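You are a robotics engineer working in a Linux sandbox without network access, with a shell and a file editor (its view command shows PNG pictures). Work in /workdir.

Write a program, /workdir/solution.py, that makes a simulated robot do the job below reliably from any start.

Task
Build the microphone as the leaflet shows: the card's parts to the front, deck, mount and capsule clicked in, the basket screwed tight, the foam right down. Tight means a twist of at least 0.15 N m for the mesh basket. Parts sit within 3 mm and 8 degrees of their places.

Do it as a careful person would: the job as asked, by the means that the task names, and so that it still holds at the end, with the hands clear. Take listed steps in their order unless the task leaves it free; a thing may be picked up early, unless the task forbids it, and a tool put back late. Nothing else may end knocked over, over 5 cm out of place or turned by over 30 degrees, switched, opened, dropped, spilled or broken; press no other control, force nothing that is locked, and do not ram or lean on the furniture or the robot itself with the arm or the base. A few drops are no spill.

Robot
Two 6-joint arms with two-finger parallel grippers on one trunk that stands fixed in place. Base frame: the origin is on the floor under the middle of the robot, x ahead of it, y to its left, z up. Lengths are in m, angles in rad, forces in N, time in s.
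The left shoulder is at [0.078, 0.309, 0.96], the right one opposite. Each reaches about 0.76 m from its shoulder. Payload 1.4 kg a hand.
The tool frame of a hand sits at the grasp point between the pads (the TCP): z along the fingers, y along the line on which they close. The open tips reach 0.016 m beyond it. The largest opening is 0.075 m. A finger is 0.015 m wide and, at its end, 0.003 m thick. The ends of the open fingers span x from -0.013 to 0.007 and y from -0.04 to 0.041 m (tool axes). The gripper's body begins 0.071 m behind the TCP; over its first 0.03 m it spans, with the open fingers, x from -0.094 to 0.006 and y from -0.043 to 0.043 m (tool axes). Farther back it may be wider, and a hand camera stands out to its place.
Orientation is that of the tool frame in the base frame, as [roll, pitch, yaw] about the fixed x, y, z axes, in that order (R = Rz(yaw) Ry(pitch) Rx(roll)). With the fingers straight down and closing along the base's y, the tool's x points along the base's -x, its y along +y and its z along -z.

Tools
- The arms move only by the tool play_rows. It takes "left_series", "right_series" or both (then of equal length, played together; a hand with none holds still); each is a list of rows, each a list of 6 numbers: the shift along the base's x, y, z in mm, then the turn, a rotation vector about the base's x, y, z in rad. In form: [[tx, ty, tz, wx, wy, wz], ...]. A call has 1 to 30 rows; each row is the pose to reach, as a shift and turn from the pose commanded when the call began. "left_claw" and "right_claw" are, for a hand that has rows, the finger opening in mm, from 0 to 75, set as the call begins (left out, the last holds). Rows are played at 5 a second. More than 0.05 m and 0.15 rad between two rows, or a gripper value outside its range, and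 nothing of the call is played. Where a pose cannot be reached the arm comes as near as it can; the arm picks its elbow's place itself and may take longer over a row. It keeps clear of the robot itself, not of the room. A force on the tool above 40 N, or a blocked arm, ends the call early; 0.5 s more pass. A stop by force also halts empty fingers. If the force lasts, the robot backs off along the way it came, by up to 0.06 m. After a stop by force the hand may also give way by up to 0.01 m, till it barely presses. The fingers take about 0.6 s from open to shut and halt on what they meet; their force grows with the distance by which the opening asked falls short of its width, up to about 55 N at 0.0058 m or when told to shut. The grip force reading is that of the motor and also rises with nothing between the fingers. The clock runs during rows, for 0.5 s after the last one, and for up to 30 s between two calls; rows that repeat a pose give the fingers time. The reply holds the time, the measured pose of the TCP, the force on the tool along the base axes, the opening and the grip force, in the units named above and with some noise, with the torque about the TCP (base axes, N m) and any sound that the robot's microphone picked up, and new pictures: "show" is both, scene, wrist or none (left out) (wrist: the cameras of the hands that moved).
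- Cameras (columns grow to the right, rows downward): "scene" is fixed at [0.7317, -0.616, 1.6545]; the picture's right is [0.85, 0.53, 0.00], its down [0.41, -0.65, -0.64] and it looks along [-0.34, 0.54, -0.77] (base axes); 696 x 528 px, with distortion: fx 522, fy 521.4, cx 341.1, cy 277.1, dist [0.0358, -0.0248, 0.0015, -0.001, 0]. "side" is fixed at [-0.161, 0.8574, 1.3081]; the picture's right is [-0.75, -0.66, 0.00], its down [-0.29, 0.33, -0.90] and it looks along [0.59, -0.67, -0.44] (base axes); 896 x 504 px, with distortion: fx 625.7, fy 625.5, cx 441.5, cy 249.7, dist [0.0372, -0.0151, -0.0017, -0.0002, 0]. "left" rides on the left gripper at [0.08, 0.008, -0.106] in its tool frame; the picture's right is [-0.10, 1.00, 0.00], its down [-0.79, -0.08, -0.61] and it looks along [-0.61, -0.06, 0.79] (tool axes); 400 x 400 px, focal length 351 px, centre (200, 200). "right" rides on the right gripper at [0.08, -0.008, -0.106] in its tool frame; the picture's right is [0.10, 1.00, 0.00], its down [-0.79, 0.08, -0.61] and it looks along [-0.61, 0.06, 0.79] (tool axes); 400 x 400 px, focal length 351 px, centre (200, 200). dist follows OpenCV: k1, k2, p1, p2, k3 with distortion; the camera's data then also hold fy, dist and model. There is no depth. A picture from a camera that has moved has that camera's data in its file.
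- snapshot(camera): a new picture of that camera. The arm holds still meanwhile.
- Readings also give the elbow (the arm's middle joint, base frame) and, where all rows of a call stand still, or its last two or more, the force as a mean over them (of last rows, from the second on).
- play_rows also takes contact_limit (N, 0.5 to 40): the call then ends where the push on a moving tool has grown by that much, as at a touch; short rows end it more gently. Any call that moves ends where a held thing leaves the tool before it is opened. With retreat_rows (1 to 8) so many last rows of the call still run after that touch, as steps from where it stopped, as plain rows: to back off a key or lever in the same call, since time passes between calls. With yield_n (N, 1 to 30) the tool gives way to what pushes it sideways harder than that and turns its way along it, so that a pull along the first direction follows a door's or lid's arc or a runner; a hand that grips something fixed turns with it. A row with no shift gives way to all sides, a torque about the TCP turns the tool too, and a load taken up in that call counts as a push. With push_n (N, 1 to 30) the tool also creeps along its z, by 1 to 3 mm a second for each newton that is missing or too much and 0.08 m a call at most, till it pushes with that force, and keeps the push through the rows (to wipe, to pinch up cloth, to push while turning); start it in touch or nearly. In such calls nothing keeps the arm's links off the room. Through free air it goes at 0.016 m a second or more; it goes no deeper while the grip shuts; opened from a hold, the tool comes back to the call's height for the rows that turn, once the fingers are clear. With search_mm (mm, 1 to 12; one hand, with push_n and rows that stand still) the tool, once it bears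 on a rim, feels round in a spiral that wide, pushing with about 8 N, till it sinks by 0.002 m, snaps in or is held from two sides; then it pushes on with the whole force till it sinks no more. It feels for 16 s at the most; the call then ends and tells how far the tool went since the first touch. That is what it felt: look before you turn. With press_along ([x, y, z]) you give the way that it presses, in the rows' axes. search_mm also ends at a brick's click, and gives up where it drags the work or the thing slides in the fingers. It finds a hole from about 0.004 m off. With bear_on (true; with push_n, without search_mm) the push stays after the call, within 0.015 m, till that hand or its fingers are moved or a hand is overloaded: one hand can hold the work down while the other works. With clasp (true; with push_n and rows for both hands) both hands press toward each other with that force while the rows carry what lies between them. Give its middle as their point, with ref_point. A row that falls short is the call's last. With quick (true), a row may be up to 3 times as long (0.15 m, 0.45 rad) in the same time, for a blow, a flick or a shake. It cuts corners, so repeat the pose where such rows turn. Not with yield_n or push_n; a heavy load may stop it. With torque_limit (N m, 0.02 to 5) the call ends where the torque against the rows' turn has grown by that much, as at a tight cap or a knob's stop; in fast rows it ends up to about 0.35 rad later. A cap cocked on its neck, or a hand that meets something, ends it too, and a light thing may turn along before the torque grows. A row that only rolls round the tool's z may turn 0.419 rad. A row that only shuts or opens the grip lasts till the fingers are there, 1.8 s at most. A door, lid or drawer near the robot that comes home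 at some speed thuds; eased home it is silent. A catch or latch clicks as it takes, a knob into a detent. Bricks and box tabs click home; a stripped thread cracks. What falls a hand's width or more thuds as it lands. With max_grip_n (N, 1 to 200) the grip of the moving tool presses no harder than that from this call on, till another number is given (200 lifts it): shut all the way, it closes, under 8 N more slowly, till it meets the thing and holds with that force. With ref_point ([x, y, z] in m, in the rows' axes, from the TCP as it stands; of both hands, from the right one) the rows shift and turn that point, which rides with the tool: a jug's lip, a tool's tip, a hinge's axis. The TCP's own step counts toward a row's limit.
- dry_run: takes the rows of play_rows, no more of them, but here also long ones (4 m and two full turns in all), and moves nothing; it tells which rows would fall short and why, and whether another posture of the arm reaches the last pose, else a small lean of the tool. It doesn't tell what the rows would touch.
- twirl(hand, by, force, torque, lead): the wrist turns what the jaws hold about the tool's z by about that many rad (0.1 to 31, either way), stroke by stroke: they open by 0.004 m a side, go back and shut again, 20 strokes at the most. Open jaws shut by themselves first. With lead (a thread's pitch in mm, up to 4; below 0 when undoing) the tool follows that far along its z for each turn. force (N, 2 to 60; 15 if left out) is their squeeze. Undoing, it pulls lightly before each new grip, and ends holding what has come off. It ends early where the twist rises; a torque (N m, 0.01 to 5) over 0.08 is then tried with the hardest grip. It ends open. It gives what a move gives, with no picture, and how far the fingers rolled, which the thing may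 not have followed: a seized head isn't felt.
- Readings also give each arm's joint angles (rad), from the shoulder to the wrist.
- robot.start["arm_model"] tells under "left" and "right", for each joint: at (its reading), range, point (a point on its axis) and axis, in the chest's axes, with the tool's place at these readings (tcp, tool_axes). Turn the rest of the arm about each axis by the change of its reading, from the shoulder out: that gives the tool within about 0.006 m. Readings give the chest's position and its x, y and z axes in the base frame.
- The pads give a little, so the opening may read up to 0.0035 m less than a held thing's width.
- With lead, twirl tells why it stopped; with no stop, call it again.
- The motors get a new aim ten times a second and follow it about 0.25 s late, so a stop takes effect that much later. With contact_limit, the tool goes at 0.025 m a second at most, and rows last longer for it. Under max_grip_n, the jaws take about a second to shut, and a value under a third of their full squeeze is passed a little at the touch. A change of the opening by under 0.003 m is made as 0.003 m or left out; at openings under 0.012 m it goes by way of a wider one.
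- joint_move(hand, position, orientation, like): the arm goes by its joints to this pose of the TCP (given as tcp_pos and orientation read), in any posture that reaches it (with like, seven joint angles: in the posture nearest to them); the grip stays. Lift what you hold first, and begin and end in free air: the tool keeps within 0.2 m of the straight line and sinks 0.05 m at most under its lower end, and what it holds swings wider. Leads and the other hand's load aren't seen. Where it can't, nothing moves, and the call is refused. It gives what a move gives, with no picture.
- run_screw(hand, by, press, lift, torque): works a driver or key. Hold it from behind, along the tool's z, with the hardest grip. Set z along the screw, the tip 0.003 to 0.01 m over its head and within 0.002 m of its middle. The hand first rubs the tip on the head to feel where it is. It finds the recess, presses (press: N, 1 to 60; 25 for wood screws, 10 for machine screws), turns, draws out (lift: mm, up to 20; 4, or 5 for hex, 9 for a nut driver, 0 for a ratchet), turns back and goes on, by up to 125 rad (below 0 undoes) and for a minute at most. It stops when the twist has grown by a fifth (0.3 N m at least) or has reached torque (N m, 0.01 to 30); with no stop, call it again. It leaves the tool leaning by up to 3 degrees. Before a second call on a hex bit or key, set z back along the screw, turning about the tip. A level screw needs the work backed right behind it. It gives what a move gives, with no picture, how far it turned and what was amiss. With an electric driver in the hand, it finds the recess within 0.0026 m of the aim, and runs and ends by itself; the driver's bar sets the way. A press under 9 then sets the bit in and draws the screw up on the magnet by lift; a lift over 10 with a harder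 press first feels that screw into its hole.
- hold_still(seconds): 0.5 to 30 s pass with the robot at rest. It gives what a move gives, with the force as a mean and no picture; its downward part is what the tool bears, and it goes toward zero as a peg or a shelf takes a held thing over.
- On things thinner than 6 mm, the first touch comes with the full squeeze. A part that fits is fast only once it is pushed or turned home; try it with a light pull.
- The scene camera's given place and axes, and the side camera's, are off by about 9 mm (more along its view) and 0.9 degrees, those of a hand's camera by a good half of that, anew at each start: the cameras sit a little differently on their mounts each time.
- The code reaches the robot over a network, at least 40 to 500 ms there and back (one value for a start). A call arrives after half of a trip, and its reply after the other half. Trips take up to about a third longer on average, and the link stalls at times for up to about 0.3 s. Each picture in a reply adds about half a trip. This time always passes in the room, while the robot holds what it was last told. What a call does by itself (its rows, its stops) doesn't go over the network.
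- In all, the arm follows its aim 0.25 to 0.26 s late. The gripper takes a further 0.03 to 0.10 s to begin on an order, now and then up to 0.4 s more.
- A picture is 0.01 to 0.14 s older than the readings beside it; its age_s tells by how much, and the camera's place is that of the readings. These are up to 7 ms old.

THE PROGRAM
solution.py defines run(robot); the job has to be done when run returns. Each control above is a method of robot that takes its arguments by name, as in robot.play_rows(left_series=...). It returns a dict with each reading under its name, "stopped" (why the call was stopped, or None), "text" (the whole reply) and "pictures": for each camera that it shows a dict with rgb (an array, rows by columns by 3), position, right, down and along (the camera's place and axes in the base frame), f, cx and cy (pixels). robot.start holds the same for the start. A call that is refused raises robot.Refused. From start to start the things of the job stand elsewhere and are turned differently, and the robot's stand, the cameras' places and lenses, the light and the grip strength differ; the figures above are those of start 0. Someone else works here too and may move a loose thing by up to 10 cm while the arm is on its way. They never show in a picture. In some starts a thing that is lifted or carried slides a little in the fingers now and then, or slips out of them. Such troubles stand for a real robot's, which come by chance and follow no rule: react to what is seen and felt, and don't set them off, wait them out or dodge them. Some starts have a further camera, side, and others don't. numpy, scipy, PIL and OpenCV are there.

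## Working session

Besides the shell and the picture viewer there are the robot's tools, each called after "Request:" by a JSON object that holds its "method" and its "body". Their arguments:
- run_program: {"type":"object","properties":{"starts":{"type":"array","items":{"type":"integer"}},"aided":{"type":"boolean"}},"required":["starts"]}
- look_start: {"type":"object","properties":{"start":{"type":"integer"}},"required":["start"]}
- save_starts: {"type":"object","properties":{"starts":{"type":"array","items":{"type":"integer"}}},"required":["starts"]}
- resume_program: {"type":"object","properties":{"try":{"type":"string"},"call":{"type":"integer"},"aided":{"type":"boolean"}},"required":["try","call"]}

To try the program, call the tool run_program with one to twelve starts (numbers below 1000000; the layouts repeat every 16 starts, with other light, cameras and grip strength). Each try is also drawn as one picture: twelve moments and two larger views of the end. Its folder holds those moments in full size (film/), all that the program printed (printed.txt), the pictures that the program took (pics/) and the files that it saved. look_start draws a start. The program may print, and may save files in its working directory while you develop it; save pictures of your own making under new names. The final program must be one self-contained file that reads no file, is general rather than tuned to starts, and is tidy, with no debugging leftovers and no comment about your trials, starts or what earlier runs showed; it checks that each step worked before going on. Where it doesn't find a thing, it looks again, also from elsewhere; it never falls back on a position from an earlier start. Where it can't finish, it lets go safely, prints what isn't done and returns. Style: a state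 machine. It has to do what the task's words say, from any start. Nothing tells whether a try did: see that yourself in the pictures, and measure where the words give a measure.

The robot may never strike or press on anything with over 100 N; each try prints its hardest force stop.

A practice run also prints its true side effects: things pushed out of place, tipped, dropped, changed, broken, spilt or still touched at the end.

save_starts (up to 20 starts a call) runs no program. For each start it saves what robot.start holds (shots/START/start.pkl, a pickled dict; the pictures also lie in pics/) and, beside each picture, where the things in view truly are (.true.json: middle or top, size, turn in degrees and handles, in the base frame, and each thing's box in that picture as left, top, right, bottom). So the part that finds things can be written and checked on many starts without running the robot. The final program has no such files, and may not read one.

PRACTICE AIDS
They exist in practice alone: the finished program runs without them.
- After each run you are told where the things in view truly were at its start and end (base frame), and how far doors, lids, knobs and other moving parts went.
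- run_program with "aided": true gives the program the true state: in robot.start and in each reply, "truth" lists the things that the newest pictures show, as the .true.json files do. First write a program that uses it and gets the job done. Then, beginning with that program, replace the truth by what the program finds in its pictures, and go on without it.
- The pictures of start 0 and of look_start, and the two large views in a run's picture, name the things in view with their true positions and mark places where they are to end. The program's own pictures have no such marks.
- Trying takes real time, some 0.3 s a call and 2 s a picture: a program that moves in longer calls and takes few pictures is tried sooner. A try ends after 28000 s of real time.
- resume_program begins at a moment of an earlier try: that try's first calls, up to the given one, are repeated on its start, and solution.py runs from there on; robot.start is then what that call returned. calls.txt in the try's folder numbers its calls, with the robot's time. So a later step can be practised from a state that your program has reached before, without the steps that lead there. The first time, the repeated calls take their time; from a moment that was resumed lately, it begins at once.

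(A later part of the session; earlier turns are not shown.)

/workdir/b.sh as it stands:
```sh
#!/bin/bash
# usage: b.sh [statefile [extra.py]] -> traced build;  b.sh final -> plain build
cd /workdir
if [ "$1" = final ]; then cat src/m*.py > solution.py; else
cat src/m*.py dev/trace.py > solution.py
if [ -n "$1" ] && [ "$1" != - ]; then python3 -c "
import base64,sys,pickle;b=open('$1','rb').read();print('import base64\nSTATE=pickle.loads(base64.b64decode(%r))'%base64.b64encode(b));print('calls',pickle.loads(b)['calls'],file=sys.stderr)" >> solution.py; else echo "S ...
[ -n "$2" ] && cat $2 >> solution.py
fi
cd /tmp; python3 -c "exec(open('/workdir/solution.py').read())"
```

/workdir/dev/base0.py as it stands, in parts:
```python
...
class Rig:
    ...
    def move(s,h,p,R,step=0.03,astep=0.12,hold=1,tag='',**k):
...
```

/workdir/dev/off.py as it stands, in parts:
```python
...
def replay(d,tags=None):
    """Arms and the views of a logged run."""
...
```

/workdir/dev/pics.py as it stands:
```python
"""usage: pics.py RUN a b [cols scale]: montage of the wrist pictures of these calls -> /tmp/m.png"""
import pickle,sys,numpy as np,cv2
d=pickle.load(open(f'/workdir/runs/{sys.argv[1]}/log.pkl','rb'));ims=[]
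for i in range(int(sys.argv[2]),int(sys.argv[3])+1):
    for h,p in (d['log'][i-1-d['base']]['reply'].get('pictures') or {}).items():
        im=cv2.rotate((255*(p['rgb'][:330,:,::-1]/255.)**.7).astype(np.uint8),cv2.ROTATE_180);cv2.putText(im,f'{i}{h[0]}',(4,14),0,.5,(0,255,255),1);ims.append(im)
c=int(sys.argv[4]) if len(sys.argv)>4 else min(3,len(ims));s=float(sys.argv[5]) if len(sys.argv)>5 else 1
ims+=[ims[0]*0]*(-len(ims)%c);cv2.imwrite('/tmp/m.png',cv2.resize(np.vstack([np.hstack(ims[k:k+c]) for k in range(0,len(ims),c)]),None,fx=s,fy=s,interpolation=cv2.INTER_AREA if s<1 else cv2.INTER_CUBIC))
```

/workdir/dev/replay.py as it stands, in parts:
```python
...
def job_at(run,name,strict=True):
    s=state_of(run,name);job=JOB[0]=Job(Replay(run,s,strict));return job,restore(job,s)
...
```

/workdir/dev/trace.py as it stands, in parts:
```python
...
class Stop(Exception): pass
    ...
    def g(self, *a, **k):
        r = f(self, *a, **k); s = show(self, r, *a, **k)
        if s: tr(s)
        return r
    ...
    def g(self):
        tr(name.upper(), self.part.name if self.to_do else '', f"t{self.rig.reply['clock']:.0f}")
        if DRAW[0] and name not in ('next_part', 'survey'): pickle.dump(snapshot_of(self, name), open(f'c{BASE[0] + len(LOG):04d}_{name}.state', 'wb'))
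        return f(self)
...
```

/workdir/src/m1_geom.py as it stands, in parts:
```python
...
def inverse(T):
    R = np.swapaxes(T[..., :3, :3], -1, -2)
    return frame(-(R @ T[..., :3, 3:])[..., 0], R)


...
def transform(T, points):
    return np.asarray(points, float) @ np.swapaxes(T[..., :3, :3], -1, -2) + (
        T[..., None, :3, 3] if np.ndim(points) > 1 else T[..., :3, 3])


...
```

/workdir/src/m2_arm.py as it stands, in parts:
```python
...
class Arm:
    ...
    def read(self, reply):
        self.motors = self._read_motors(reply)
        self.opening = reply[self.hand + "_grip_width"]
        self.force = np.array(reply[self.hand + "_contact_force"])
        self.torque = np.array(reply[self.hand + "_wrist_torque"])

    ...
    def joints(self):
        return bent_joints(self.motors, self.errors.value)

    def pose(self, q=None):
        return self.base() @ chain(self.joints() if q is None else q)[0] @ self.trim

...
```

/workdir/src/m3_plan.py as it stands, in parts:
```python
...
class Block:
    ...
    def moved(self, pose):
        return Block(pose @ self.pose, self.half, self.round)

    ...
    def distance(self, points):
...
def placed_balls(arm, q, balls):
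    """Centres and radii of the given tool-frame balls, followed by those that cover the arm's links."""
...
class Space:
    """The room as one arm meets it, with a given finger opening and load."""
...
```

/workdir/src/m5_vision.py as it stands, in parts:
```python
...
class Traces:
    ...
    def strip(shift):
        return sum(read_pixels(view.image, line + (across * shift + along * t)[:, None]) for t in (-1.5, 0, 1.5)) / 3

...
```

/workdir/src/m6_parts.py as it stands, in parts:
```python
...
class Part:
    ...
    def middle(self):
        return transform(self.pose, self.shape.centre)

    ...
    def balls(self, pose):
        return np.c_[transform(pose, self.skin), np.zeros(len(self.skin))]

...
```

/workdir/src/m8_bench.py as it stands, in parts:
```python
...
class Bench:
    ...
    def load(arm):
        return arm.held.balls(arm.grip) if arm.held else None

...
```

```bash
cd /workdir && ./b.sh runs/045_start60/c0327_check.state; export OMP_NUM_THREADS=1; python3 dev/gaps.py 045_start57 0262_take 267 290;  python3 dev/gaps.py 045_start57 0296_take 298 314; grep -n "" runs/045_start57/trace.txt | sed -n '/CHOOSE mount/,/INSERT mount/p' | cut -c1-170 | head -40
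```

```text
tool [399.3  98.2 788.2] z [ 28.6  41.1 -86.6] y [ 82.1 -57.1   0. ] part [407.7 110.1 774.5]
268 play_ [393.9  85.6 838.3] [ 0.7 -2.1  0.5] 34 gap32.7 furn2 [-14.   20.8   7.5   0. ] own42.6
269 play_ [393.8  85.7 838.3] [ 1.5 -1.7  1.1] 34 gap32.7 furn2 [-14.   20.8   7.5   0. ] own42.6
270 play_ [399.9  83.6 824.3] [-3.8  3.   4.4] 34 gap19.2 furn2 [-18.   21.7   2.5   0. ] own27.5
271 play_ [401.4  82.4 823.6] [-2.2  2.3  4.2] 34 gap17.7 furn2 [-18.   21.7   2.5   0. ] own26.8
272 play_ [403.   81.6 823.1] [-3.   3.7  4.8] 34 gap16.7 furn2 [-18.   21.7   2.5   0. ] own26.3
273 play_ [403.9  81.  822.1] [-3.2  3.1  5.1] 34 gap15.5 furn2 [-18.   21.7   2.5   0. ] own25.2
274 play_ [405.8  80.6 822.3] [-1.8  1.2  3.6] 34 gap15.5 furn2 [-18.   21.7   2.5   0. ] own25.2
275 play_ [408.2  78.1 819.3] [-1.9  1.8  3. ] 34 gap12.3 furn2 [-18.   21.7   2.5   0. ] own22.2
276 play_ [408.7  79.3 821.4] [ 0.8 -0.3  3.4] 34 gap14.3 furn2 [-18.   21.7   2.5   0. ] own23.9
277 play_ [411.8  76.4 817.4] [ 0.6 -0.1  2.6] 34 gap10.3 furn2 [-18.   21.7   2.5   0. ] own20.0
278 play_ [409.4  78.9 820.4] [ 0.  -0.3  2.9] 34 gap13.4 furn2 [-18.   21.7   2.5   0. ] own22.9
279 play_ [414.7  74.5 813.2] [-4.6  3.9  4.9] 34 gap6.5 furn2 [-14.   20.8   7.5   0. ] own16.0
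280 play_ [412.5  76.9 816.7] [-2.3  0.7  5.7] 34 gap9.6 furn2 [-18.   21.7   2.5   0. ] own19.2
281 play_ [415.6  73.6 812.4] [-3.1  2.1  4. ] 34 gap5.4 furn2 [-14.   20.8   7.5   0. ] own15.6
282 play_ [413.4  76.3 815.8] [-1.6  1.6  5.1] 34 gap8.7 furn2 [-18.   21.7   2.5   0. ] own18.1
283 play_ [417.   72.2 811.3] [-1.7  2.1  3.4] 34 gap3.9 furn2 [-14.   20.8   7.5   0. ] own15.4
284 play_ [414.3  75.5 815.2] [-1.5  0.8  5. ] 34 gap8.0 furn2 [-18.   21.7   2.5   0. ] own17.6
285 play_ [411.9  78.4 818.6] [-1.   1.1  6.2] 34 gap11.6 furn2 [-18.   21.7   2.5   0. ] own20.8
286 play_ [414.5  75.5 814.6] [-1.9  3.5  5.3] 34 gap7.8 furn2 [-18.   21.7   2.5   0. ] own17.1
287 play_ [412.9  77.6 818.1] [-1.2  0.   5.1] 34 gap11.0 furn2 [-18.   21.7   2.5   0. ] own20.2
288 play_ [412.8  77.5 818.1] [-0.8 -0.7  5.9] 34 gap11.0 furn2 [-18.   21.7   2.5   0. ] own20.3
289 play_ [403.3  74.4 855.5] [ 1.4 -1.  -0.2] 34 gap20.7 tube [-93.   46.3 -66.    0. ] own58.7
290 play_ [403.7  75.  855.2] [ 0.8  0.8 -0.2] 34 gap20.8 tube [-93.   46.3 -66.    0. ] own58.3
tool [402.6 102.5 788. ] z [  9.9  14.3 -98.5] y [ 82.5 -56.6   0. ] part [407.9 110.1 774.5]
299 play_ [396.9 105.9 828.9] [ 4.2 -4.5 -0.9] 34 gap39.3 furn2 [-22.8  23.   -3.    0. ] own31.0
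300 play_ [396.7 105.2 828.7] [ 3.2 -3.6 -0.9] 34 gap38.8 furn2 [-22.8  23.   -3.    0. ] own30.9
301 play_ [396.7 105.2 828.8] [ 4.8 -4.1 -1.7] 34 gap38.9 furn2 [-22.8  23.   -3.    0. ] own31.0
302 play_ [387.4 114.1 799.4] [-1.8  0.8 -1.2] 34 gap11.8 furn1 [-7.  19.5 16.2  0. ] own0.7
303 play_ [404.   99.3 806.5] [ 1.3 -1.5 -0.4] 34 gap19.2 furn2 [-28.6  24.   -9.    0. ] own10.7
304 play_ [398.9 104.2 799.6] [ 1.3 -1.   0.4] 34 gap13.1 furn1 [-7.  19.6 16.2  0. ] own5.2
305 play_ [402.7 101.6 803.8] [ 1.7 -1.   0.6] 34 gap17.4 furn1 [ -7.  -19.6  16.2   0. ] own10.6
306 play_ [402.1 102.1 803.7] [-0.6 -0.2 -0.4] 34 gap17.3 furn1 [ -7.  -19.6  16.2   0. ] own11.1
307 play_ [402.1 101.8 803.8] [-0.3  0.2  0.1] 34 gap17.4 furn1 [ -7.  -19.6  16.2   0. ] own11.0
308 play_ [401.8 111.4 796.9] [-3.9  5.5  3.5] 34 gap10.5 furn1 [-7.  19.6 16.2  0. ] own3.3
309 play_ [405.2 105.2 786.7] [ 0.6 -0.2 -0.1] 34 gap0.2 furn1 [ -7.  -19.6  16.2   0. ] own8.4
310 play_ [401.4 102.2 787.7] [-0.1 -0.8  0.1] 34 gap1.4 furn1 [ -7.  -19.6  16.2   0. ] own8.2
311 play_ [402.3 102.6 788.1] [ 0.3 -0.1  0. ] 34 gap1.9 furn1 [ -7.  -19.6  16.2   0. ] own8.8
312 play_ [402.5 102.8 788.1] [-0.2  0.4 -0.8] 10 gap1.9 furn1 [-7.  -7.7 16.2  0. ] own-3.1
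313 play_ [402.4 102.5 788.2] [-0.4 -0.4  0.9] 34 gap1.9 furn1 [ -7.  -19.6  16.2   0. ] own8.9
314 play_ [399.2 101.3 826.8] [ 1.  -1.   0.5] 34 gap34.6 furn2 [-18.   22.    2.5   0. ] own30.2
89:253 CHOOSE mount t614
90:257   marks [-1.9  0. ]
91:262   marks [ 0.  59.2]
92:262   move left cost8.3 w16 lean60 through=False goal=None
93:262 TAKE mount t661
94:268   ex  mount 96/85/55 d[ 0.1  0.1  0.   0.  -0.   0.4] 
95:289 TROUBLE the fingers do not get round the mount
96:289 RECOVER mount t721
97:292 LOCATE mount t729
98:292 CHOOSE mount t729
99:296   marks [159.7   0. ]
100:296   move left cost8.6 w16 lean80 through=False goal=None
101:296 TAKE mount t742
102:300   ex  mount 86/75/78 d[-0.1  0.   0.  -0.   0.   0. ] 
103:303 MOVED capsule mount [ 4. -3.  0.]
104:309 MOVED capsule mount [ 3. -3.  3.]
105:312 MOVED capsule mount [-7.  7.  0.]
106:314 TROUBLE the mount is not where it was expected
107:314 RECOVER mount t776
108:317 LOCATE mount t784
109:328   marks [16.  -0.4]
110:328   find mount agr0.96 odds1.69 n2497 at[409.7 110.9 776.9] up[-5.9 -8.1 -0. ] err[-6.3  2.9 -0.1]
111:328 CHOOSE mount t818
112:330   marks [396.5   0. ]
113:330   move left cost8.3 w11 lean80 through=False goal=None
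114:330 TAKE mount t828
115:335   ex  mount 79/80/67 d[ 0.1 -0.1  0.  -0.   0.  -0.2] 
116:341   taken w10.6/11.0 dev[ 0.6  0.  -0.1]
117:342 INSERT mount t862calls 327
```

Request:
{"method": "resume_program", "body": {"try": "045_start60", "call": 327, "aided": true}}

```text
start 60: the program ran to its end; ended at 1840 s after 423 calls; force stops 0; side effects: none; picture: runs/046_start60/film.png
truly, at the start (base frame, m): microphone foot middle [0.558, -0.101, 0.833], turned 120.0 degrees; circuit card middle [0.436, -0.007, 0.774], turned -5.0 degrees; body tube middle [0.597, 0.022, 0.809], turned -42.0 degrees; foam hood middle [0.497, -0.385, 0.801], turned 48.0 degrees; capsule deck middle [0.525, 0.116, 0.78], turned 18.0 degrees; capsule mount middle [0.447, 0.105, 0.774], turned 136.0 degrees; microphone capsule middle [0.464, -0.246, 0.794], turned -90.0 degrees; mesh basket middle [0.534, -0.268, 0.792], turned 9.0 degrees; microphone kit board middle [0.509, -0.116, 0.779], turned -90.0 degrees; microphone leaflet middle [0.535, 0.437, 0.893], turned -93.0 degrees; cable tester test button middle [0.692, 0.195, 0.807], slid to -0.0 (shut 0.0, open 0.002); cassette deck power switch middle [0.709, 0.01, 0.835], turned to 0.0 degrees (shut 0.0, open 50.0)
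truly, at the end (base frame, m): microphone foot middle [0.473, -0.119, 0.833], turned 88.0 degrees; circuit card middle [0.479, -0.119, 0.856], turned 88.0 degrees; body tube middle [0.473, -0.119, 0.857], turned -92.0 degrees; foam hood middle [0.473, -0.119, 0.955], turned 73.0 degrees; capsule deck middle [0.473, -0.119, 0.902], turned -92.0 degrees; capsule mount middle [0.473, -0.119, 0.916], turned 88.0 degrees; microphone capsule middle [0.473, -0.119, 0.944], turned -91.0 degrees; mesh basket middle [0.473, -0.119, 0.942], turned 133.0 degrees; microphone leaflet middle [0.535, 0.437, 0.893], turned -93.0 degrees
truly, parts that move: cable tester test button slides from 0 (shut) to 2 (open) mm: -0 at the start, -0 to -0 on the way, -0 at the end; cassette deck power switch turns from 0 (shut) to 50 (open) degrees: 0 at the start, 0 to 0 on the way, 0 at the end; cassette deck rewind button slides from 0 (shut) to 2 (open) mm: -0 at the start, -0 to -0 on the way, -0 at the end; cassette deck play button slides from 0 (shut) to 2 (open) mm: -0 at the start, -0 to -0 on the way, -0 at the end; cassette deck forward button slides from 0 (shut) to 2 (open) mm: -0 at the start, -0 to -0 on the way, -0 at the end; cassette deck stop button slides from 0 (shut) to 2 (open) mm: -0 at the start, -0 to -0 on the way, -0 at the end; cassette deck dub button slides from 0 (shut) to 2 (open) mm: -0 at the start, -0 to -0 on the way, -0 at the end; cassette deck input knob turns from 0 (shut) to 270 (open) degrees: 162 at the start, 162 to 162 on the way, 162 at the end
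push_home: the mount has its slot at the other end
The microphone is built.
```

```bash
cd /workdir; cat runs/046_start60/trace.txt | cut -c1-170 | head -75; python3 dev/pics.py 045_start57 268 290
```

```text
327 CHECK mount t808
332   slot -0.40
332   ex T mount 87/87/60 90/85/123 0/0/0 100/88/141 85/78/231 d[ 0.7 -0.3 -4.3 -0.4 -1.8  0.3] off[-0.2  0.1 -1. ][-1.7  0.2  0.4] TRUE xy[0. 0.] z132 yaw-180 tilt180
332 PUSH_HOME mount t826
335   slot -1.01
335 TROUBLE the mount has its slot at the other end
335 RECOVER mount t838
337 LOCATE mount t841
337 CHOOSE mount t841
337   move right cost11.3 w11 lean130 through=False goal=(array([444.6,  80.5, 777. ]), array([8.7, 5. , 0. ]))
337 TAKE mount t841
340   slot 0.00
340   ex  mount 64/91/55 d[ 0.1  0.4  0.   0.   0.  -0.5] off[ 0.3  0.9 28.5][178.   -0.1  -0.1] TRUE xy[0. 0.] z132 yaw-180 tilt180
346   taken w10.0/11.0 dev[ 0.  -0.  -0.4]
347 SET_DOWN mount t867
350   ex  mount 52/87/56 d[ 1.7 -0.  -1.9 -0.6 -0.7 -0.8] 
357   slot 0.00
357   ex  mount 78/85/78 d[ 1.7  0.2  0.1 -0.   0.  -0.4] 
357 CHOOSE mount t891
360   slot 0.00
360   slot -1.36
360   move left cost8.5 w11 lean90 through=False goal=None
360 TAKE mount t898
366   slot 0.00
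366   ex  mount 75/89/71 d[ 0.5  0.2 -0.  -0.   0.  -0. ] 
379   taken w10.5/11.0 dev[-1.4 -0.  -1.4]
380 INSERT mount t943
384   ex  mount 60/52/91 85/87/304 0/0/0 96/85/188 80/81/340 d[ 0.3 -0.   2.6  0.1 -0.1  0.3] off[-0.6  1.5 21.7][-0.2  0.2 -0.5] TRUE xy[-2. -1.] z154 yaw0 tilt1
391   ex  mount 68/51/78 85/87/298 0/0/0 98/84/184 83/80/323 d[ 0.3 -0.1 -0.4  0.3  0.2  0.2] off[-0.1 -0.3 16.6][-0.6 -0.3  0.4] TRUE xy[ 0. -1.] z149 yaw1 tilt1
392     sink 6 h8.1
393     lower 5 h4.9
394     press 3 h3.9
397 CHECK mount t986
402   slot 0.00
402   ex T mount 96/93/57 82/89/188 0/0/0 100/91/137 78/80/224 d[-0.1 -0.1 -3.3 -0.6  0.5 -0.1] off[0.1 0.  0.8][ 0.8  0.5 -0.3] TRUE xy[0. 0.] z133 yaw0 tilt0
402 PUSH_HOME mount t999
405   slot 1.57
405   ex  mount 97/88/68 0/0/0 0/0/0 100/79/72 88/77/268 d[-0.2  0.2  0.2  0.1 -0.2  1. ] off[-0.  0.  1.][0.5 0.4 0.2] TRUE xy[0. 0.] z133 yaw0 tilt0
416   taken w15.1/16.0 dev[0.  0.5 0.1]
416     lower 2 h1.1
417     press 6 h1.0
419     press 18 h1.0
421 HEARD snap
421     press 21 h-0.5
424 CHECK mount t1046
427   slot 1.09
427   ex T mount 98/91/55 92/90/133 0/0/0 100/89/135 83/78/206 d[-0.1 -0.9  0.4  0.4 -0.2  0.9] off[ 0.1  0.1 -0.1][0.4 0.1 0.8] TRUE xy[0. 0.] z132 yaw0 tilt0
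427 NEXT_PART mount t1051
427 CHOOSE capsule t1051
427   move right cost3.5 w32 lean30 through=True goal=None
427 TAKE capsule t1051
430   ex  capsule 95/92/111 d[ 0.6  0.1 -0.1 -0.  -0.  -0.4] 
437   taken w30.6/32.0 dev[0.  0.7 0.7]
438 INSERT capsule t1075
442   ex  capsule 98/83/168 82/65/302 0/0/0 91/84/174 79/73/446 78/82/109 d[ 0.5  0.1 -0.4 -0.5 -1.2 -0.2] off[ 3.  -3.6 19.4][-1.8 -0.6  1.2] TRUE xy[3. 2.] z172 yaw-179
445   ex  capsule 97/87/160 86/65/301 0/0/0 93/83/193 76/74/448 76/83/105 d[0.1 0.  0.  0.1 0.2 0.8] off[-0.5 -0.8 11.9][-0.4 -0.7 -0.5] TRUE xy[ 1. -1.] z165 yaw-180 til
448   ex  capsule 94/87/160 88/64/291 0/0/0 95/83/186 76/73/441 76/84/105 d[ 0.  -0.  -0.3  0.1 -0.6  0.5] off[ 0.5 -0.1 11.9][-1.  -0.5 -0. ] TRUE xy[0. 0.] z165 yaw-180
449     sink 2 h4.1
450     lower 2 h4.0
451     press 6 h1.8
453 HEARD snap
453     press 18 h0.1
456 CHECK capsule t1120
460   ex T capsule 95/86/101 96/94/45 0/0/0 100/85/87 82/74/219 58/84/31 d[ 0.3 -0.2 -0.3 -0.5 -0.2  0.7] off[ 0.  -1.  -0.3][-0.1  0.6  1. ] TRUE xy[0. 0.] z153 yaw-179 
460 NEXT_PART capsule t1132
460 CHOOSE basket t1132
460   move right cost9.9 w45 lean120 through=False goal=(array([456.7,  90.8, 791.9]), array([8.7, 5. , 0. ]))
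460 TAKE basket t1132
463   ex  basket 98/95/310 d[-0.  -1.8  0.3 -0.   0.2 -0.3] 
470   taken w44.4/45.0 dev[ 0.  -1.1  0.1]
471 SET_DOWN basket t1160
474   ex  basket 86/90/322 d[-0.5 -0.1  0.7 -0.5  1.9 -0.7] 
480   ex  basket 97/90/306 d[-0.4  1.5  0.3 -0.1  0.2 -0.7] 
480 CHOOSE basket t1189
480   move left cost8.0 w45 lean90 through=False goal=None
```

View /tmp/m.png

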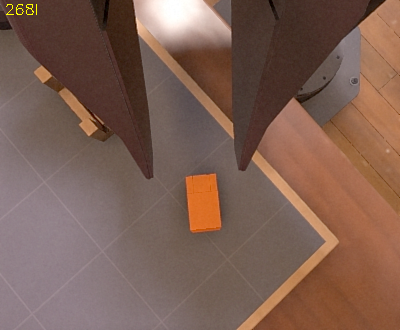

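```bash
cd /workdir && cat src/m3_plan.py | sed -n 1,140p; cat > /tmp/g.py <<'EOF'
exec(open('/workdir/dev/replay.py').read().split("if __name__")[0])
job,st=job_at('045_start57','0262_take',False)
b=job.bench;arm=job.move.arm;d=job.robot.d
np.set_printoptions(precision=1,suppress=True,linewidth=200)
for p in b.parts: print(p.name,p.middle()*1e3)
for i in [267,269,270,272,274,276,278,280,282,284,286,288]:
    l=d['log'][i];arm.read(l['reply']);P=arm.pose();q=arm.joints()
    deck=b.parts[3].pose
    ring=transform(inverse(P)@deck,np.c_[.023*np.cos(np.arange(72)*np.pi/36),.023*np.sin(np.arange(72)*np.pi/36),np.full(72,.015)])
    sp=Space(arm,[]);c,rad=placed_balls(arm,q,sp.balls)
    gs=[(float((bl.moved(p.pose).distance(c)-rad).min()),p.name,int((bl.moved(p.pose).distance(c)-rad).argmin())) for p in b.built for bl in p.hull];g=min(gs)
    print(i+1,q*10,'deck top in tool',transform(inverse(P)@deck,Z*.0216)*1e3,'ring ymin',ring[ring[:,1].argmin()]*1e3,f'{g[0]*1e3:.1f}',g[1],sp.balls[g[2]]*1e3 if g[2]<len(sp.balls) else g[2]-len(sp.balls), l['reply'][arm.hand+'_wrist_torque'])
EOF
OMP_NUM_THREADS=1 python3 /tmp/g.py
```

```text
# ----------------------------------------------------------------------------- keeping clear

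TABLE, MAT = 0.76, 0.769
FINGER_TIP, FINGER_FRONT = 0.0162, 0.0068
FINGER_LEVELS = np.array([16.2, 12, 7.5, 2.5, -3, -9, -16, -24, -33, -42, -50, -66]) / 1e3


class Block:
    """A box, or a cylinder about its z axis, that is in the way."""

    def __init__(self, pose, half, round_=False):
        self.pose, self.half, self.round = pose, np.asarray(half, float), round_

    def moved(self, pose):
        return Block(pose @ self.pose, self.half, self.round)

    def top(self):
        return self.pose[2, 3] + np.abs(self.pose[2, :3]) @ self.half

    def skin(self):
        """Points on the block's edges and sides."""
        if self.round:
            angle = np.linspace(0, 2 * np.pi, 6 + int(self.half[0] / 0.003), endpoint=False)
            ring = np.c_[np.cos(angle), np.sin(angle)]
        else:
            ring = np.array(list(itertools.product((-1, 0, 1), repeat=2)))
        levels = np.linspace(-1, 1, 2 + int(self.half[2] / 0.015))
        return transform(self.pose, np.array([(*point, z) for point in ring for z in levels]) * self.half)

    def distance(self, points):
        local = np.abs((points - self.pose[:3, 3]) @ self.pose[:3, :3])
        if self.round:
            beyond = np.stack([norm(local[..., :2]), local[..., 2]], -1) - self.half[1:]
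        else:
            beyond = local - self.half
        return norm(np.maximum(beyond, 0)) + np.minimum(beyond.max(-1), 0)


def box_between(low, high, pose=np.eye(4)):
    low, high = np.array(low), np.array(high)
    return Block(pose @ frame((low + high) / 2), (high - low) / 2)


ROBOT_STAND = [box_between((-0.15, -0.45, 0), (0.13, 0.45, 0.91)), Block(frame((0, 0, 1)), (0.06, 0.06, 1), True)]
TABLE_TOP = box_between((0.2, -1, 0), (1.2, 1, TABLE))


def finger_back(z):
    return np.interp(z, [-0.05, -0.044, -0.035, -0.02, 0, FINGER_TIP], [-0.093, -0.073, -0.056, -0.039, -0.02, -0.007])


def finger_thickness(z):
    return np.interp(z, [-0.064, -0.0097, FINGER_TIP], [0.0295, 0.007, 0.0025])


def finger_balls(opening):
    """Points on the edges and faces of both fingers, as balls of no size in the tool frame."""
    balls = []
    for z, side in itertools.product(FINGER_LEVELS, (-1, 1)):
        for y, step in ((opening / 2, 0.016), (opening / 2 + finger_thickness(z), 0.026)):
            count = 2 + int((FINGER_FRONT - finger_back(z)) / step + 0.2)
            balls += [(x, side * y, z, 0) for x in np.linspace(finger_back(z), FINGER_FRONT, count)]
    return np.array(balls)


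def hand_balls(arm):
    """Balls that cover the gripper's body and its camera, in the tool frame."""
    camera = transform(arm.mount, [0, 0, -0.011])
    balls = [(x, y, -0.075, 0.017) for x in np.linspace(-0.083, -0.005, 5) for y in (-0.03, -0.01, 0.01, 0.03)]
    balls += [(-0.044, 0, z, 0.042) for z in (-0.115, -0.15)] + [(*camera, 0.028)]
    balls += [(*point, 0.015) for point in np.linspace([-0.005, 0, -0.125], camera, 5)[:-1]]
    return np.array(balls)


def placed_balls(arm, q, balls):
    """Centres and radii of the given tool-frame balls, followed by those that cover the arm's links."""
    tool, places, _ = chain(q)
    links = [places[..., a, None, :] + (places[..., b, None, :] - places[..., a, None, :]) * t[:, None]
             for a, b, t in ((1, 2, np.linspace(0.3, 1, 4)), (2, 3, np.linspace(0.2, 1, 5)), (3, 4, np.ones(1)))]
    centres = np.concatenate([transform(tool, balls[:, :3]), *links], -2)
    return transform(arm.base(), centres), np.r_[balls[:, 3], [0.05] * 7, [0.043] * 3]


def gap_between(centres, radii, blocks):
    """The least distance between balls and blocks, up to 5 cm."""
    gap = np.full(centres.shape[:-2], 0.05)
    for group in (radii == 0, radii > 0):
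        points = centres[..., group, :]
        middle = points.mean(-2)
        reach = norm(points - middle[..., None, :]).max(-1) + radii[group].max()
        for block in blocks:
            near = block.distance(middle) - reach < gap
            gap[near] = np.minimum(gap[near], (block.distance(points[near]) - radii[group]).min(-1))
    return gap


class Space:
    """The room as one arm meets it, with a given finger opening and load."""

    def __init__(self, arm, blocks, other=None, opening=None, load=None):
        self.arm, self.blocks = arm, blocks
        self.balls = np.vstack([finger_balls(arm.opening if opening is None else opening), hand_balls(arm)]
                               + ([] if load is None else [load]))
        self.other = other

    def gap(self, q, blocks):
        """How far the arm stays from these blocks."""
        return gap_between(*placed_balls(self.arm, q, self.balls), blocks)

    def clearance(self, q):
        """How far the arm stays from everything, the robot itself included."""
        q = np.asarray(q)
        if len(q) > 300:
            return np.concatenate([self.clearance(part) for part in np.array_split(q, 1 + len(q) // 300)])
        centres, radii = placed_balls(self.arm, q, self.balls)
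        coarse = (radii > 0) | (np.arange(len(radii)) % 4 == 0)
        outer, sizes = centres[:, coarse], radii[coarse]
        beyond_elbow = np.r_[:len(sizes) - 10, -6:0]
        own = norm(centres[:, :-10:4, None] - centres[:, None, -10:-3]) - radii[:-10:4, None] - radii[-10:-3]
        gaps = [gap_between(centres, radii, self.blocks), own.min((1, 2)) + 0.01,
                *((block.distance(outer[:, beyond_elbow]) - sizes[beyond_elbow]).min(1) - 0.025 for block in ROBOT_STAND)]
        if self.other is not None:
            apart = cdist(outer.reshape(-1, 3), self.other[0]) - self.other[1]
            gaps.append((apart.min(1).reshape(-1, len(sizes)) - sizes).min(1) - 0.012)
        return np.min(gaps, 0)

    def is_free(self, a, b, margin):
        """Whether the straight joint path keeps the margin, which may be less close to its ends."""
        t = np.linspace(0, 1, 3 + int(travel(a, b) / 0.014))
        gaps = self.clearance(a + (b - a) * t[:, None])
        along = t * travel(a, b)
        needed = np.minimum(margin, np.minimum(gaps[0] + 0.2 * along, gaps[-1] + 0.2 * along[::-1]) - 0.002)
        return bool(np.all(gaps >= needed))

    def exits(self, q):
        """Joint angles with the hand raised or drawn back from where it is at q."""
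        pose = self.arm.pose(q)
        ways = unit([Z, -pose[:3, 2], Z - pose[:3, 2], Z - X, Z + 1.5 * Y, Z - 1.5 * Y])
foot [400.1 -82.7 833.8]
card [405.6 -82.8 856.2]
tube [399.9 -82.4 856.9]
deck [399.2 -82.8 902.1]
mount [407.7 110.1 774.5]
capsule [ 431.6 -231.7  794.2]
basket [ 508.  -235.   791.4]
foam [ 422.3 -396.4  797.6]
268 [-8.7  7.4 16.   9.5 -5.  12.7] deck top in tool [ -80.   101.2 -131.6] ring ymin [ -83.9   78.1 -126.4] 35.4 tube [-83.  30. -75.  17.] [0.01, 0.02, 0.01]
270 [-8.6  7.5 16.4  8.5 -5.  12.9] deck top in tool [ -78.2   99.8 -139.5] ring ymin [ -81.6   76.5 -135.2] 31.8 tube [-93.   46.3 -66.    0. ] [0.03, -0.02, 0.01]
271 [-8.6  7.6 16.3  8.5 -5.  12.8] deck top in tool [ -78.8   97.4 -139.9] ring ymin [ -81.9   74.1 -135.6] 29.4 tube [-93.   46.3 -66.    0. ] [-0.04, 0.01, 0.0]
273 [-8.6  7.6 16.3  8.4 -5.  12.8] deck top in tool [ -79.3   95.1 -140.6] ring ymin [ -82.2   71.8 -136.5] 27.0 tube [-93.   46.3 -66.    0. ] [-0.12, -0.07, 0.02]
275 [-8.5  7.7 16.3  8.  -5.  12.8] deck top in tool [ -80.1   91.9 -141. ] ring ymin [ -82.7   68.4 -137.3] 22.7 tube [-93.   46.3 -66.    0. ] [-0.2, -0.16, 0.03]
277 [-8.5  7.7 16.3  7.7 -5.  12.9] deck top in tool [ -80.6   90.3 -141.3] ring ymin [ -83.    66.8 -138.1] 20.4 tube [-93.   46.3 -66.    0. ] [-0.24, -0.23, 0.04]
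279 [-8.5  7.7 16.5  7.3 -5.  13. ] deck top in tool [ -80.4   90.1 -142.7] ring ymin [ -82.6   66.4 -140. ] 18.4 tube [-93.   46.3 -66.    0. ] [-0.25, -0.23, -0.01]
281 [-8.5  7.7 16.6  7.1 -5.  13. ] deck top in tool [ -80.3   89.9 -142.5] ring ymin [ -82.4   66.2 -140. ] 17.6 tube [-93.   46.3 -66.    0. ] [-0.29, -0.23, 0.02]
283 [-8.5  7.7 16.7  6.9 -5.  13. ] deck top in tool [ -80.5   89.5 -142.1] ring ymin [ -82.5   65.8 -139.9] 16.2 tube [-93.   46.3 -66.    0. ] [-0.35, -0.29, 0.05]
285 [-8.5  7.8 16.1  8.2 -5.  12.8] deck top in tool [ -81.7   87.9 -143.6] ring ymin [ -84.2   64.4 -139.8] 21.0 tube [-83.  30. -75.  17.] [-0.08, -0.09, 0.02]
287 [-8.5  7.8 16.1  8.1 -5.  12.8] deck top in tool [ -81.9   87.2 -143.5] ring ymin [ -84.3   63.7 -139.8] 20.1 tube [-83.  30. -75.  17.] [-0.11, -0.09, 0.03]
289 [-8.7  7.2 15.5  9.7 -5.  12.6] deck top in tool [ -90.8   88.4 -109.5] ring ymin [ -93.5   65.  -105.3] 20.7 tube [-93.   46.3 -66.    0. ] [0.07, 0.11, 0.02]
```

```bash
cd /workdir && cat src/m2_arm.py; cat dev/t40.py; cat > /tmp/g.py <<'EOF'
import pickle,numpy as np
d=pickle.load(open('/workdir/runs/045_start57/log.pkl','rb'))
np.set_printoptions(precision=3,suppress=True,linewidth=200)
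for i in (269,270,282,301,302,307):
    l=d['log'][i];print(i+1,{k:np.array(v) for k,v in l['args'].items()});print(l['reply']['text'][:900])
EOF
python3 /tmp/g.py | cut -c1-400 | head -80
```

```text
# ----------------------------------------------------------------------------- the arms

STIFFNESS = np.array([80., 80, 80, 10, 10, 10])
FRICTION_LAG = np.array([[7., 22, 14, 20, 18, 17], [7, 32, 20, 23, 18, 17]]) * 1e-3
JOINT_JERK = np.array([1., 2, 2, 2.5, 2.5, 2.5]) * 1e-3
JOINT_SETS = np.array(list(itertools.product((0., 1.), repeat=6)))[1:]
HAND_MASS_CENTRE = np.array([-0.03, 0, -0.1])
WIDE_OPEN = 0.075

# What the readings leave out: joint offsets, the shoulder's and the camera's seats, and sag.
ARM_ERROR_MEAN = np.r_[np.zeros(10), -0.008, np.zeros(7), 0.028, 0.0, 0.125, 0.15, 0.15]
ARM_ERROR_SPREAD = np.r_[0.02, 0.02, 0.02, 0.045, 0.035, 0.035, [0.006] * 3, 0.006, 0.01, 0.002,
                         0.005, 0.004, 0.008, [0.008] * 3, 0.02, 0.015, 0.05, 0.04, 0.03]


class Trouble(Exception):
    """A step did not work out."""


class Unknown:
    """A Gaussian belief about some numbers, with the best guess in value."""

    def __init__(self, spread, mean=0.0):
        self.root = np.diag(spread)
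        self.mean = np.zeros(len(spread)) + mean
        self.value = self.mean.copy()


def compliance(q, point):
    """How far the TCP gives for each newton of an upright force at a point of the tool."""
    return norm(jacobian(q)[..., :3, :] @ (jacobian(q, point)[..., 2, :] / STIFFNESS)[..., None] @ np.ones(1))


def bent_joints(motors, errors):
    """True joint angles for motor angles, given the arm's errors."""
    tool, places, axes = chain(motors)
    levers = transform(tool, HAND_MASS_CENTRE)[..., None, :] - places
    load = (axes * np.cross(levers, -Z)).sum(-1)
    return motors + errors[..., :6] + load * np.insert(errors[..., 18:], 0, 0, -1)


class Arm:
    """One arm: its readings, its last command and the calibration that links them to the room."""

    def __init__(self, hand, reply):
        self.hand = hand
        self.errors = Unknown(ARM_ERROR_SPREAD, ARM_ERROR_MEAN)
        self.trim = np.eye(4)
        self.lag = FRICTION_LAG
        self.read(reply)
        self.command = self.motors
        picture = reply["pictures"][hand]
        camera = frame(picture["position"], np.array([picture[k] for k in ("right", "down", "along")]).T)
        self.mount = inverse(self.nominal_pose(self.motors)) @ camera
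        self.held, self.grip, self.width, self.burden = None, np.eye(4), 0.0, 0.0

    def _read_motors(self, reply):
        q = np.array(reply[self.hand + "_joint angles"])[[0, 1, 3, 4, 5, 6]]
        q = (q - [0, 0, 0, 0, np.pi / 2, 0]) * JOINT_SIGN[self.hand]
        roll, pitch, yaw = reply[self.hand + "_orientation"]
        pose = frame(reply[self.hand + "_tcp_pos"], about(Z, yaw) @ about(Y, pitch) @ about(X, roll))
        weight = np.array([7., 7, 7, 1, 1, 1])
        A = np.vstack([jacobian(q) * weight[:, None], np.eye(6)])
        b = np.r_[difference(pose, self.nominal_pose(q)) * weight, np.zeros(6)]
        return q + np.linalg.lstsq(A, b, rcond=None)[0]

    def read(self, reply):
        self.motors = self._read_motors(reply)
        self.opening = reply[self.hand + "_grip_width"]
        self.force = np.array(reply[self.hand + "_contact_force"])
        self.torque = np.array(reply[self.hand + "_wrist_torque"])

    def nominal_pose(self, motors):
        return shifted(chain(motors)[0], SHOULDER[self.hand])

    def base(self, errors=None):
        errors = self.errors.value if errors is None else errors
        return shifted(small_motion(errors[..., 6:12]), SHOULDER[self.hand])

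    def camera_seat(self, errors=None):
        errors = self.errors.value if errors is None else errors
        return self.mount @ small_motion(errors[..., 12:18])

    def joints(self):
        return bent_joints(self.motors, self.errors.value)

    def pose(self, q=None):
        return self.base() @ chain(self.joints() if q is None else q)[0] @ self.trim

    def motors_for(self, q):
        motors = q - self.errors.value[:6]
        return motors - (bent_joints(motors, self.errors.value) - q)

    def solve(self, poses):
        """True joint angles for tool poses, and how far they stay within the joints' ranges."""
        q = solve_joints(inverse(self.base()) @ poses @ inverse(self.trim))
        motors = q - self.errors.value[:6]
        room = np.minimum(motors - JOINT_LOW, JOINT_HIGH - motors).min(-1)
        return np.nan_to_num(q), np.nan_to_num(room, nan=-1.0)

    def joints_for(self, poses):
        q, room = self.solve(poses)
        if np.min(room) < -0.03:
            raise Trouble("a pose is out of reach")
        return q


class Rig:
    """Both arms, driven in joint space through the robot's pose rows."""

    def __init__(self, robot):
        self.robot = robot
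        self.reply = robot.start
        self.arms = {hand: Arm(hand, robot.start) for hand in HANDS}
        self.sounds = collections.Counter()

    def other(self, arm):
        return next(a for a in self.arms.values() if a is not arm)

    def call(self, control, **arguments):
        self.reply = getattr(self.robot, control)(**arguments)
        for arm in self.arms.values():
            arm.read(self.reply)
        self.sounds.update(re.findall(r"\w+", str(self.reply.get("heard"))))
        return self.reply

    def clips(self):
        """How many clips are fast, going by the sounds of their catching and letting go."""
        return self.sounds["snap"] - self.sounds["pop"]

    def synchronise(self, arm):
        """Make the robot's idea of the commanded pose the same as this program's."""
        motors = np.clip(arm.motors, JOINT_LOW - 0.04, JOINT_HIGH + 0.04)
        T = arm.nominal_pose(motors)
        angles = [np.arctan2(T[2, 1], T[2, 2]), -np.arcsin(T[2, 0]), np.arctan2(T[1, 0], T[0, 0])]
        arm.command, arm.burden = motors, 0.0
        self.call("joint_move", hand=arm.hand, position=T[:3, 3].tolist(), orientation=[float(a) for a in angles],
                  like=list(self.reply[arm.hand + "_joint angles"]))

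    def play(self, arm, commands, **options):
        """Play motor commands, one for each row. Returns why the robot stopped early, or None."""
        commands = np.clip(commands, JOINT_LOW - 0.04, JOINT_HIGH + 0.04)
        rows = [arm.command]
        for command in commands:
            step = difference(arm.nominal_pose(command), arm.nominal_pose(rows[-1]))
            parts = 1 + int(max(norm(step[:3]) / 0.042, norm(step[3:]) / 0.13))
            rows.extend(np.linspace(rows[-1], command, parts + 1)[1:])
        for first in range(1, len(rows), 30):
            batch = np.array(rows[first:first + 30])
            series = difference(arm.nominal_pose(batch), arm.nominal_pose(arm.command)) * [1e3, 1e3, 1e3, 1, 1, 1]
            reply = self.call("play_rows", **{arm.hand + "_series": series.tolist()}, **options)
            arm.command = batch[-1]
            if reply["stopped"] or "out of reach" in reply["text"]:
                self.synchronise(arm)
                return reply["stopped"] or "out of reach"
        return None

    def follow(self, arm, path, push=None, free=True, **options):
        """Move along true joint angles, leading each joint by what its friction and its load hold back.

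        push is a force and torque on the tool's surroundings, for each row, that is kept up at the end.
        After a free move, what the joints fell short by improves the estimate of their friction.
        """
        path = np.asarray(path)
        steps = np.diff([arm.joints(), *path], axis=0)
        way = np.sign(steps) * (np.abs(steps).sum(0) > 0.0015)
        motors = arm.motors_for(path)
        wrench = np.r_[Z * arm.burden, ORIGIN] + (0 if push is None else push)
        strained = motors + np.einsum("...ij,...i->...j", jacobian(path), wrench) / STIFFNESS
        commands = strained + np.where(way > 0, arm.lag[0], arm.lag[1]) * way
        stopped = self.play(arm, [*commands, commands[-1], commands[-1], *[strained[-1]] * (1 + bool(arm.burden))], **options)
        if stopped:
            raise Trouble(f"a move ended early ({stopped})")
        if free and push is None and not arm.burden:
            short = np.clip((motors[-1] - arm.motors) * way[-1], -0.01, 0.01)
            arm.lag = np.clip(arm.lag + 0.7 * short * [way[-1] > 0, way[-1] < 0], -0.005, 0.055)

    def glide(self, arm, goal, step=0.01, **options):
        """Move the tool to a pose in a straight line."""
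        start = arm.pose()
        change = difference(goal, start)
        rows = 2 + int((norm(change[:3]) + 0.1 * norm(change[3:])) / step)
        t = np.linspace(0, 1, rows + 1)[1:, None]
        self.follow(arm, arm.joints_for(nudged(start, change * (1.5 * t - 0.5 * t ** 3))), **options)

    def settle(self, arm, goal, point=ORIGIN, tolerance=0.0005, tries=8, upright=0.7):
        """Bring a point of the tool to its place by small steps of as few joints as will do."""
        weight = np.array([1, 1, upright, 0.03, 0.03, 0.03])
        for _ in range(tries):
            error = difference(goal @ frame(point), arm.pose() @ frame(point)) * weight
            J = jacobian(arm.joints(), point) * weight[:, None]
            used = J * JOINT_SETS[:, None]
            steps = np.linalg.solve(np.swapaxes(used, 1, 2) @ used + 1e-5 * np.eye(6), (error @ used)[..., None])[..., 0]
            left = np.hypot(norm(steps @ J.T - error), norm(JOINT_SETS * norm(J.T) * JOINT_JERK))
            if norm(error) < max(tolerance, left.min()):
                break
            self.follow(arm, [arm.joints() + steps[left.argmin()]])
        return norm(difference(goal @ frame(point), arm.pose() @ frame(point))[:3])

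    def relax(self, arm):
        """Take the strain out of the joints."""
        arm.burden = 0.0
        self.play(arm, np.linspace(arm.command, arm.motors, 5)[1:])

    def grip(self, arm, opening, force=200, rows=1):
        options = {arm.hand + "_claw": float(np.clip(opening, 0, WIDE_OPEN) * 1e3), "max_grip_n": force}
        return self.play(arm, [arm.command] * rows, **options)

    def photograph(self, *arms):
        """New pictures from these arms' cameras."""
        rows = {arm.hand + "_series": [[0.0] * 6] for arm in arms}
        return self.call("play_rows", show="wrist", **rows)["pictures"]
import sys
exec(open('/workdir/dev/replay.py').read())
np.set_printoptions(precision=0)
_f=Rig.follow
a,b=int(sys.argv[3]),int(sys.argv[4])
def f(self,arm,path,push=None,free=True,**k):
    q0=arm.joints();lag=arm.lag.copy();r=_f(self,arm,path,push,free,**k);n=BASE[0]+len(LOG)
    if a<=n<=b: print(n,len(path),'want',(path[-1]-q0)*1e3,'got',(arm.joints()-q0)*1e3,'lag',np.where(path[-1]>q0,lag[0],lag[1])*1e3,'tcp',difference(arm.pose(),arm.pose(path[-1]))[:3]*1e3)
    if n==a: print('q',np.degrees(arm.joints()))
    if n>=b: raise Diverged()
    return r
Rig.follow=f
play(*job_at(sys.argv[1],sys.argv[2]))
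270 {'left_series': array([[  3.407,   8.247, -21.236,   0.012,   0.01 ,   0.004],
       [  3.866,  10.939, -30.04 ,   0.013,   0.012,   0.007],
       [  4.245,  13.154, -37.289,   0.013,   0.013,   0.008],
       [  4.503,  14.655, -42.207,   0.014,   0.014,   0.01 ],
       [  4.598,  15.208, -44.019,   0.014,   0.014,   0.01 ],
       [  4.598,  15.208, -44.019,   0.014,   0.014,   0.01 ],
       [  4.598,  15.208, -44.019,   0.014,   0.014,   0.01 ],
       [  4.634,   7.118, -30.902,  -0.001,  -0.001,   0.008]])}
clock: 685.5
left_tcp_pos: [0.3984, 0.0762, 0.8182]
left_orientation: [3.056, -0.445, 0.986]
left_contact_force: [-3.8, 3.0, 4.4]
left_wrist_torque: [0.03, -0.02, 0.01]
left_grip_width: 0.0336
left_gripper_force: 0.1
left_joint angles: [0.86, 0.73, 0.0, 1.641, 0.81, 2.021, -1.306]
left_elbow: [0.1881, 0.1511, 1.157]
right_tcp_pos: [0.2456, -0.3785, 1.0012]
right_orientation: [3.107, 0.089, 3.08]
right_contact_force: [0.6, -0.4, 0.5]
right_wrist_torque: [0.02, 0.04, -0.03]
right_grip_width: 0.0749
right_gripper_force: 0.0
right_joint angles: [-0.382, -0.175, 0.0, 1.888, 1.354, 1.51, -0.319]
right_elbow: [0.036, -0.29, 1.22]
left joints allow a turn about the tool's z of: [0.698, -3.491]
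the left forearm leant on something, up to 17 N
chest position: [0.0, -0.0001, 0.9599]
chest axes: [[1.0, 0.0, 0.0001], [0.0, 1.0, 0.0], [-0.0001, 0.0, 1.0]]
271 {'left_series': array([[ -3.005,  15.477, -12.251,   0.043,   0.034,   0.04 ],
       [ -3.005,  15.477, -12.251,   0.043,   0.034,   0.04 ],
       [ -3.005,  15.477, -12.251,   0.043,   0.034,   0.04 ],
       [  0.021,   0.711,  -1.757,   0.006,   0.003,   0.005]])}
clock: 687.0
left_tcp_pos: [0.4, 0.0749, 0.8175]
left_orientation: [3.049, -0.443, 0.997]
left_contact_force: [-2.2, 2.3, 4.2]
left_wrist_torque: [-0.04, 0.01, 0.0]
left_grip_width: 0.0336
left_gripper_force: 0.1
left_joint angles: [0.859, 0.737, 0.0, 1.632, 0.81, 2.021, -1.299]
left_elbow: [0.1891, 0.1501, 1.155]
right_tcp_pos: [0.2455, -0.3785, 1.0012]
right_orientation: [3.107, 0.089, 3.08]
right_contact_force: [0.2, -1.0, 0.2]
right_wrist_torque: [-0.02, 0.01, -0.01]
right_grip_width: 0.0749
right_gripper_force: 0.0
right_joint angles: [-0.382, -0.175, 0.0, 1.888, 1.354, 1.51, -0.319]
right_elbow: [0.036, -0.29, 1.22]
left joints allow a turn about the tool's z of: [0.698, -3.491]
the left forearm leant on something, up to 12 N
chest position: [-0.0001, 0.0, 0.9599]
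chest axes: [[1.0, 0.0, 0.0003], [0.0, 1.0, -0.0001], [-0.0003, 0.0001, 1.0]]
283 {'left_series': array([[ -4.692,  20.295, -14.505,   0.035,   0.035,   0.017],
       [-10.772,  40.686, -28.073,   0.07 ,   0.071,   0.034],
       [-10.772,  40.686, -28.073,   0.07 ,   0.071,   0.034],
       [-10.772,  40.686, -28.073,   0.07 ,   0.071,   0.034],
       [ -4.873,  20.544, -14.902,   0.029,   0.03 ,   0.011],
       [ -0.25 ,   0.407,  -0.775,  -0.013,  -0.009,  -0.011]])}
clock: 709.6
left_tcp_pos: [0.4165, 0.0638, 0.8065]
left_orientation: [2.936, -0.412, 1.037]
left_contact_force: [-1.7, 2.1, 3.4]
left_wrist_torque: [-0.35, -0.29, 0.05]
left_grip_width: 0.0336
left_gripper_force: 0.0
left_joint angles: [0.846, 0.745, 0.0, 1.667, 0.649, 2.021, -1.319]
left_elbow: [0.192, 0.1509, 1.1542]
right_tcp_pos: [0.2451, -0.3783, 1.0009]
right_orientation: [3.107, 0.089, 3.08]
right_contact_force: [0.5, 0.0, -0.4]
right_wrist_torque: [0.01, 0.01, 0.03]
right_grip_width: 0.0749
right_gripper_force: 0.0
right_joint angles: [-0.382, -0.175, 0.0, 1.89, 1.354, 1.51, -0.319]
right_elbow: [0.036, -0.29, 1.22]
left joints allow a turn about the tool's z of: [0.698, -3.491]
the left forearm leant on something, up to 20 N
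chest position: [-0.0001, 0.0, 0.9599]
```

```bash
cd /workdir && cat > dev/lines.py <<'EOF'
"""usage: lines.py PREFIX...: unusual lines in the replies"""
import pickle,glob,re,sys,collections,os
for pre in sys.argv[1:]:
  for r in sorted(glob.glob(f'/workdir/runs/{pre}*/log.pkl')):
    try: d=pickle.load(open(r,'rb'))
    except Exception as e: print(r,'unreadable');continue
    C=collections.defaultdict(list)
    for i,l in enumerate(d['log']):
        for line in l['reply']['text'].split('\n'):
            if re.match(r'(clock|left_|right_|chest|heard|(left|right) joints allow)',line) or not line.strip(): continue
            C[re.sub(r'[-\d.]+','#',line)[:110]].append((i+1+d.get('base',0),*re.findall(r'up to (\d+)',line)))
    print(r.split('/')[-2],{k:v[:7]+[len(v)] for k,v in C.items() if 'leant' in k or os.environ.get('ALL')})
EOF
ALL=1 python3 dev/lines.py 046 | cut -c1-1500; python3 dev/lines.py 03[6-9] 04 | cut -c1-300
```

```text
046_start60 {'head pan, tilt: [#, #]': [(328,), (329,), (330,), (331,), (332,), (333,), (334,), 423], 'stopped in row # (right hand): the held thing left the tool; the commanded pose is now the measured one': [(711,), 1]}
037_start3 {}
038_start2 {}
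038_start3 {}
038_start4 {}
038_start8 {}
039_start3 {}
043_start0 {}
043_start5 {}
043_start6 {}
043_start8 {}
044_start33 {}
044_start39 {'the left forearm leant on something, up to # N': [(311, '5'), (312, '5'), (313, '5'), (314, '5'), (315, '9'), 5]}
044_start45 {}
044_start46 {}
044_start47 {}
044_start5 {}
045_start48 {}
045_start55 {}
045_start57 {'the left forearm leant on something, up to # N': [(270, '17'), (271, '12'), (272, '12'), (273, '17'), (274, '14'), (275, '17'), (276, '13'), 20]}
045_start58 {}
045_start59 {}
045_start60 {}
046_start60 {}
```

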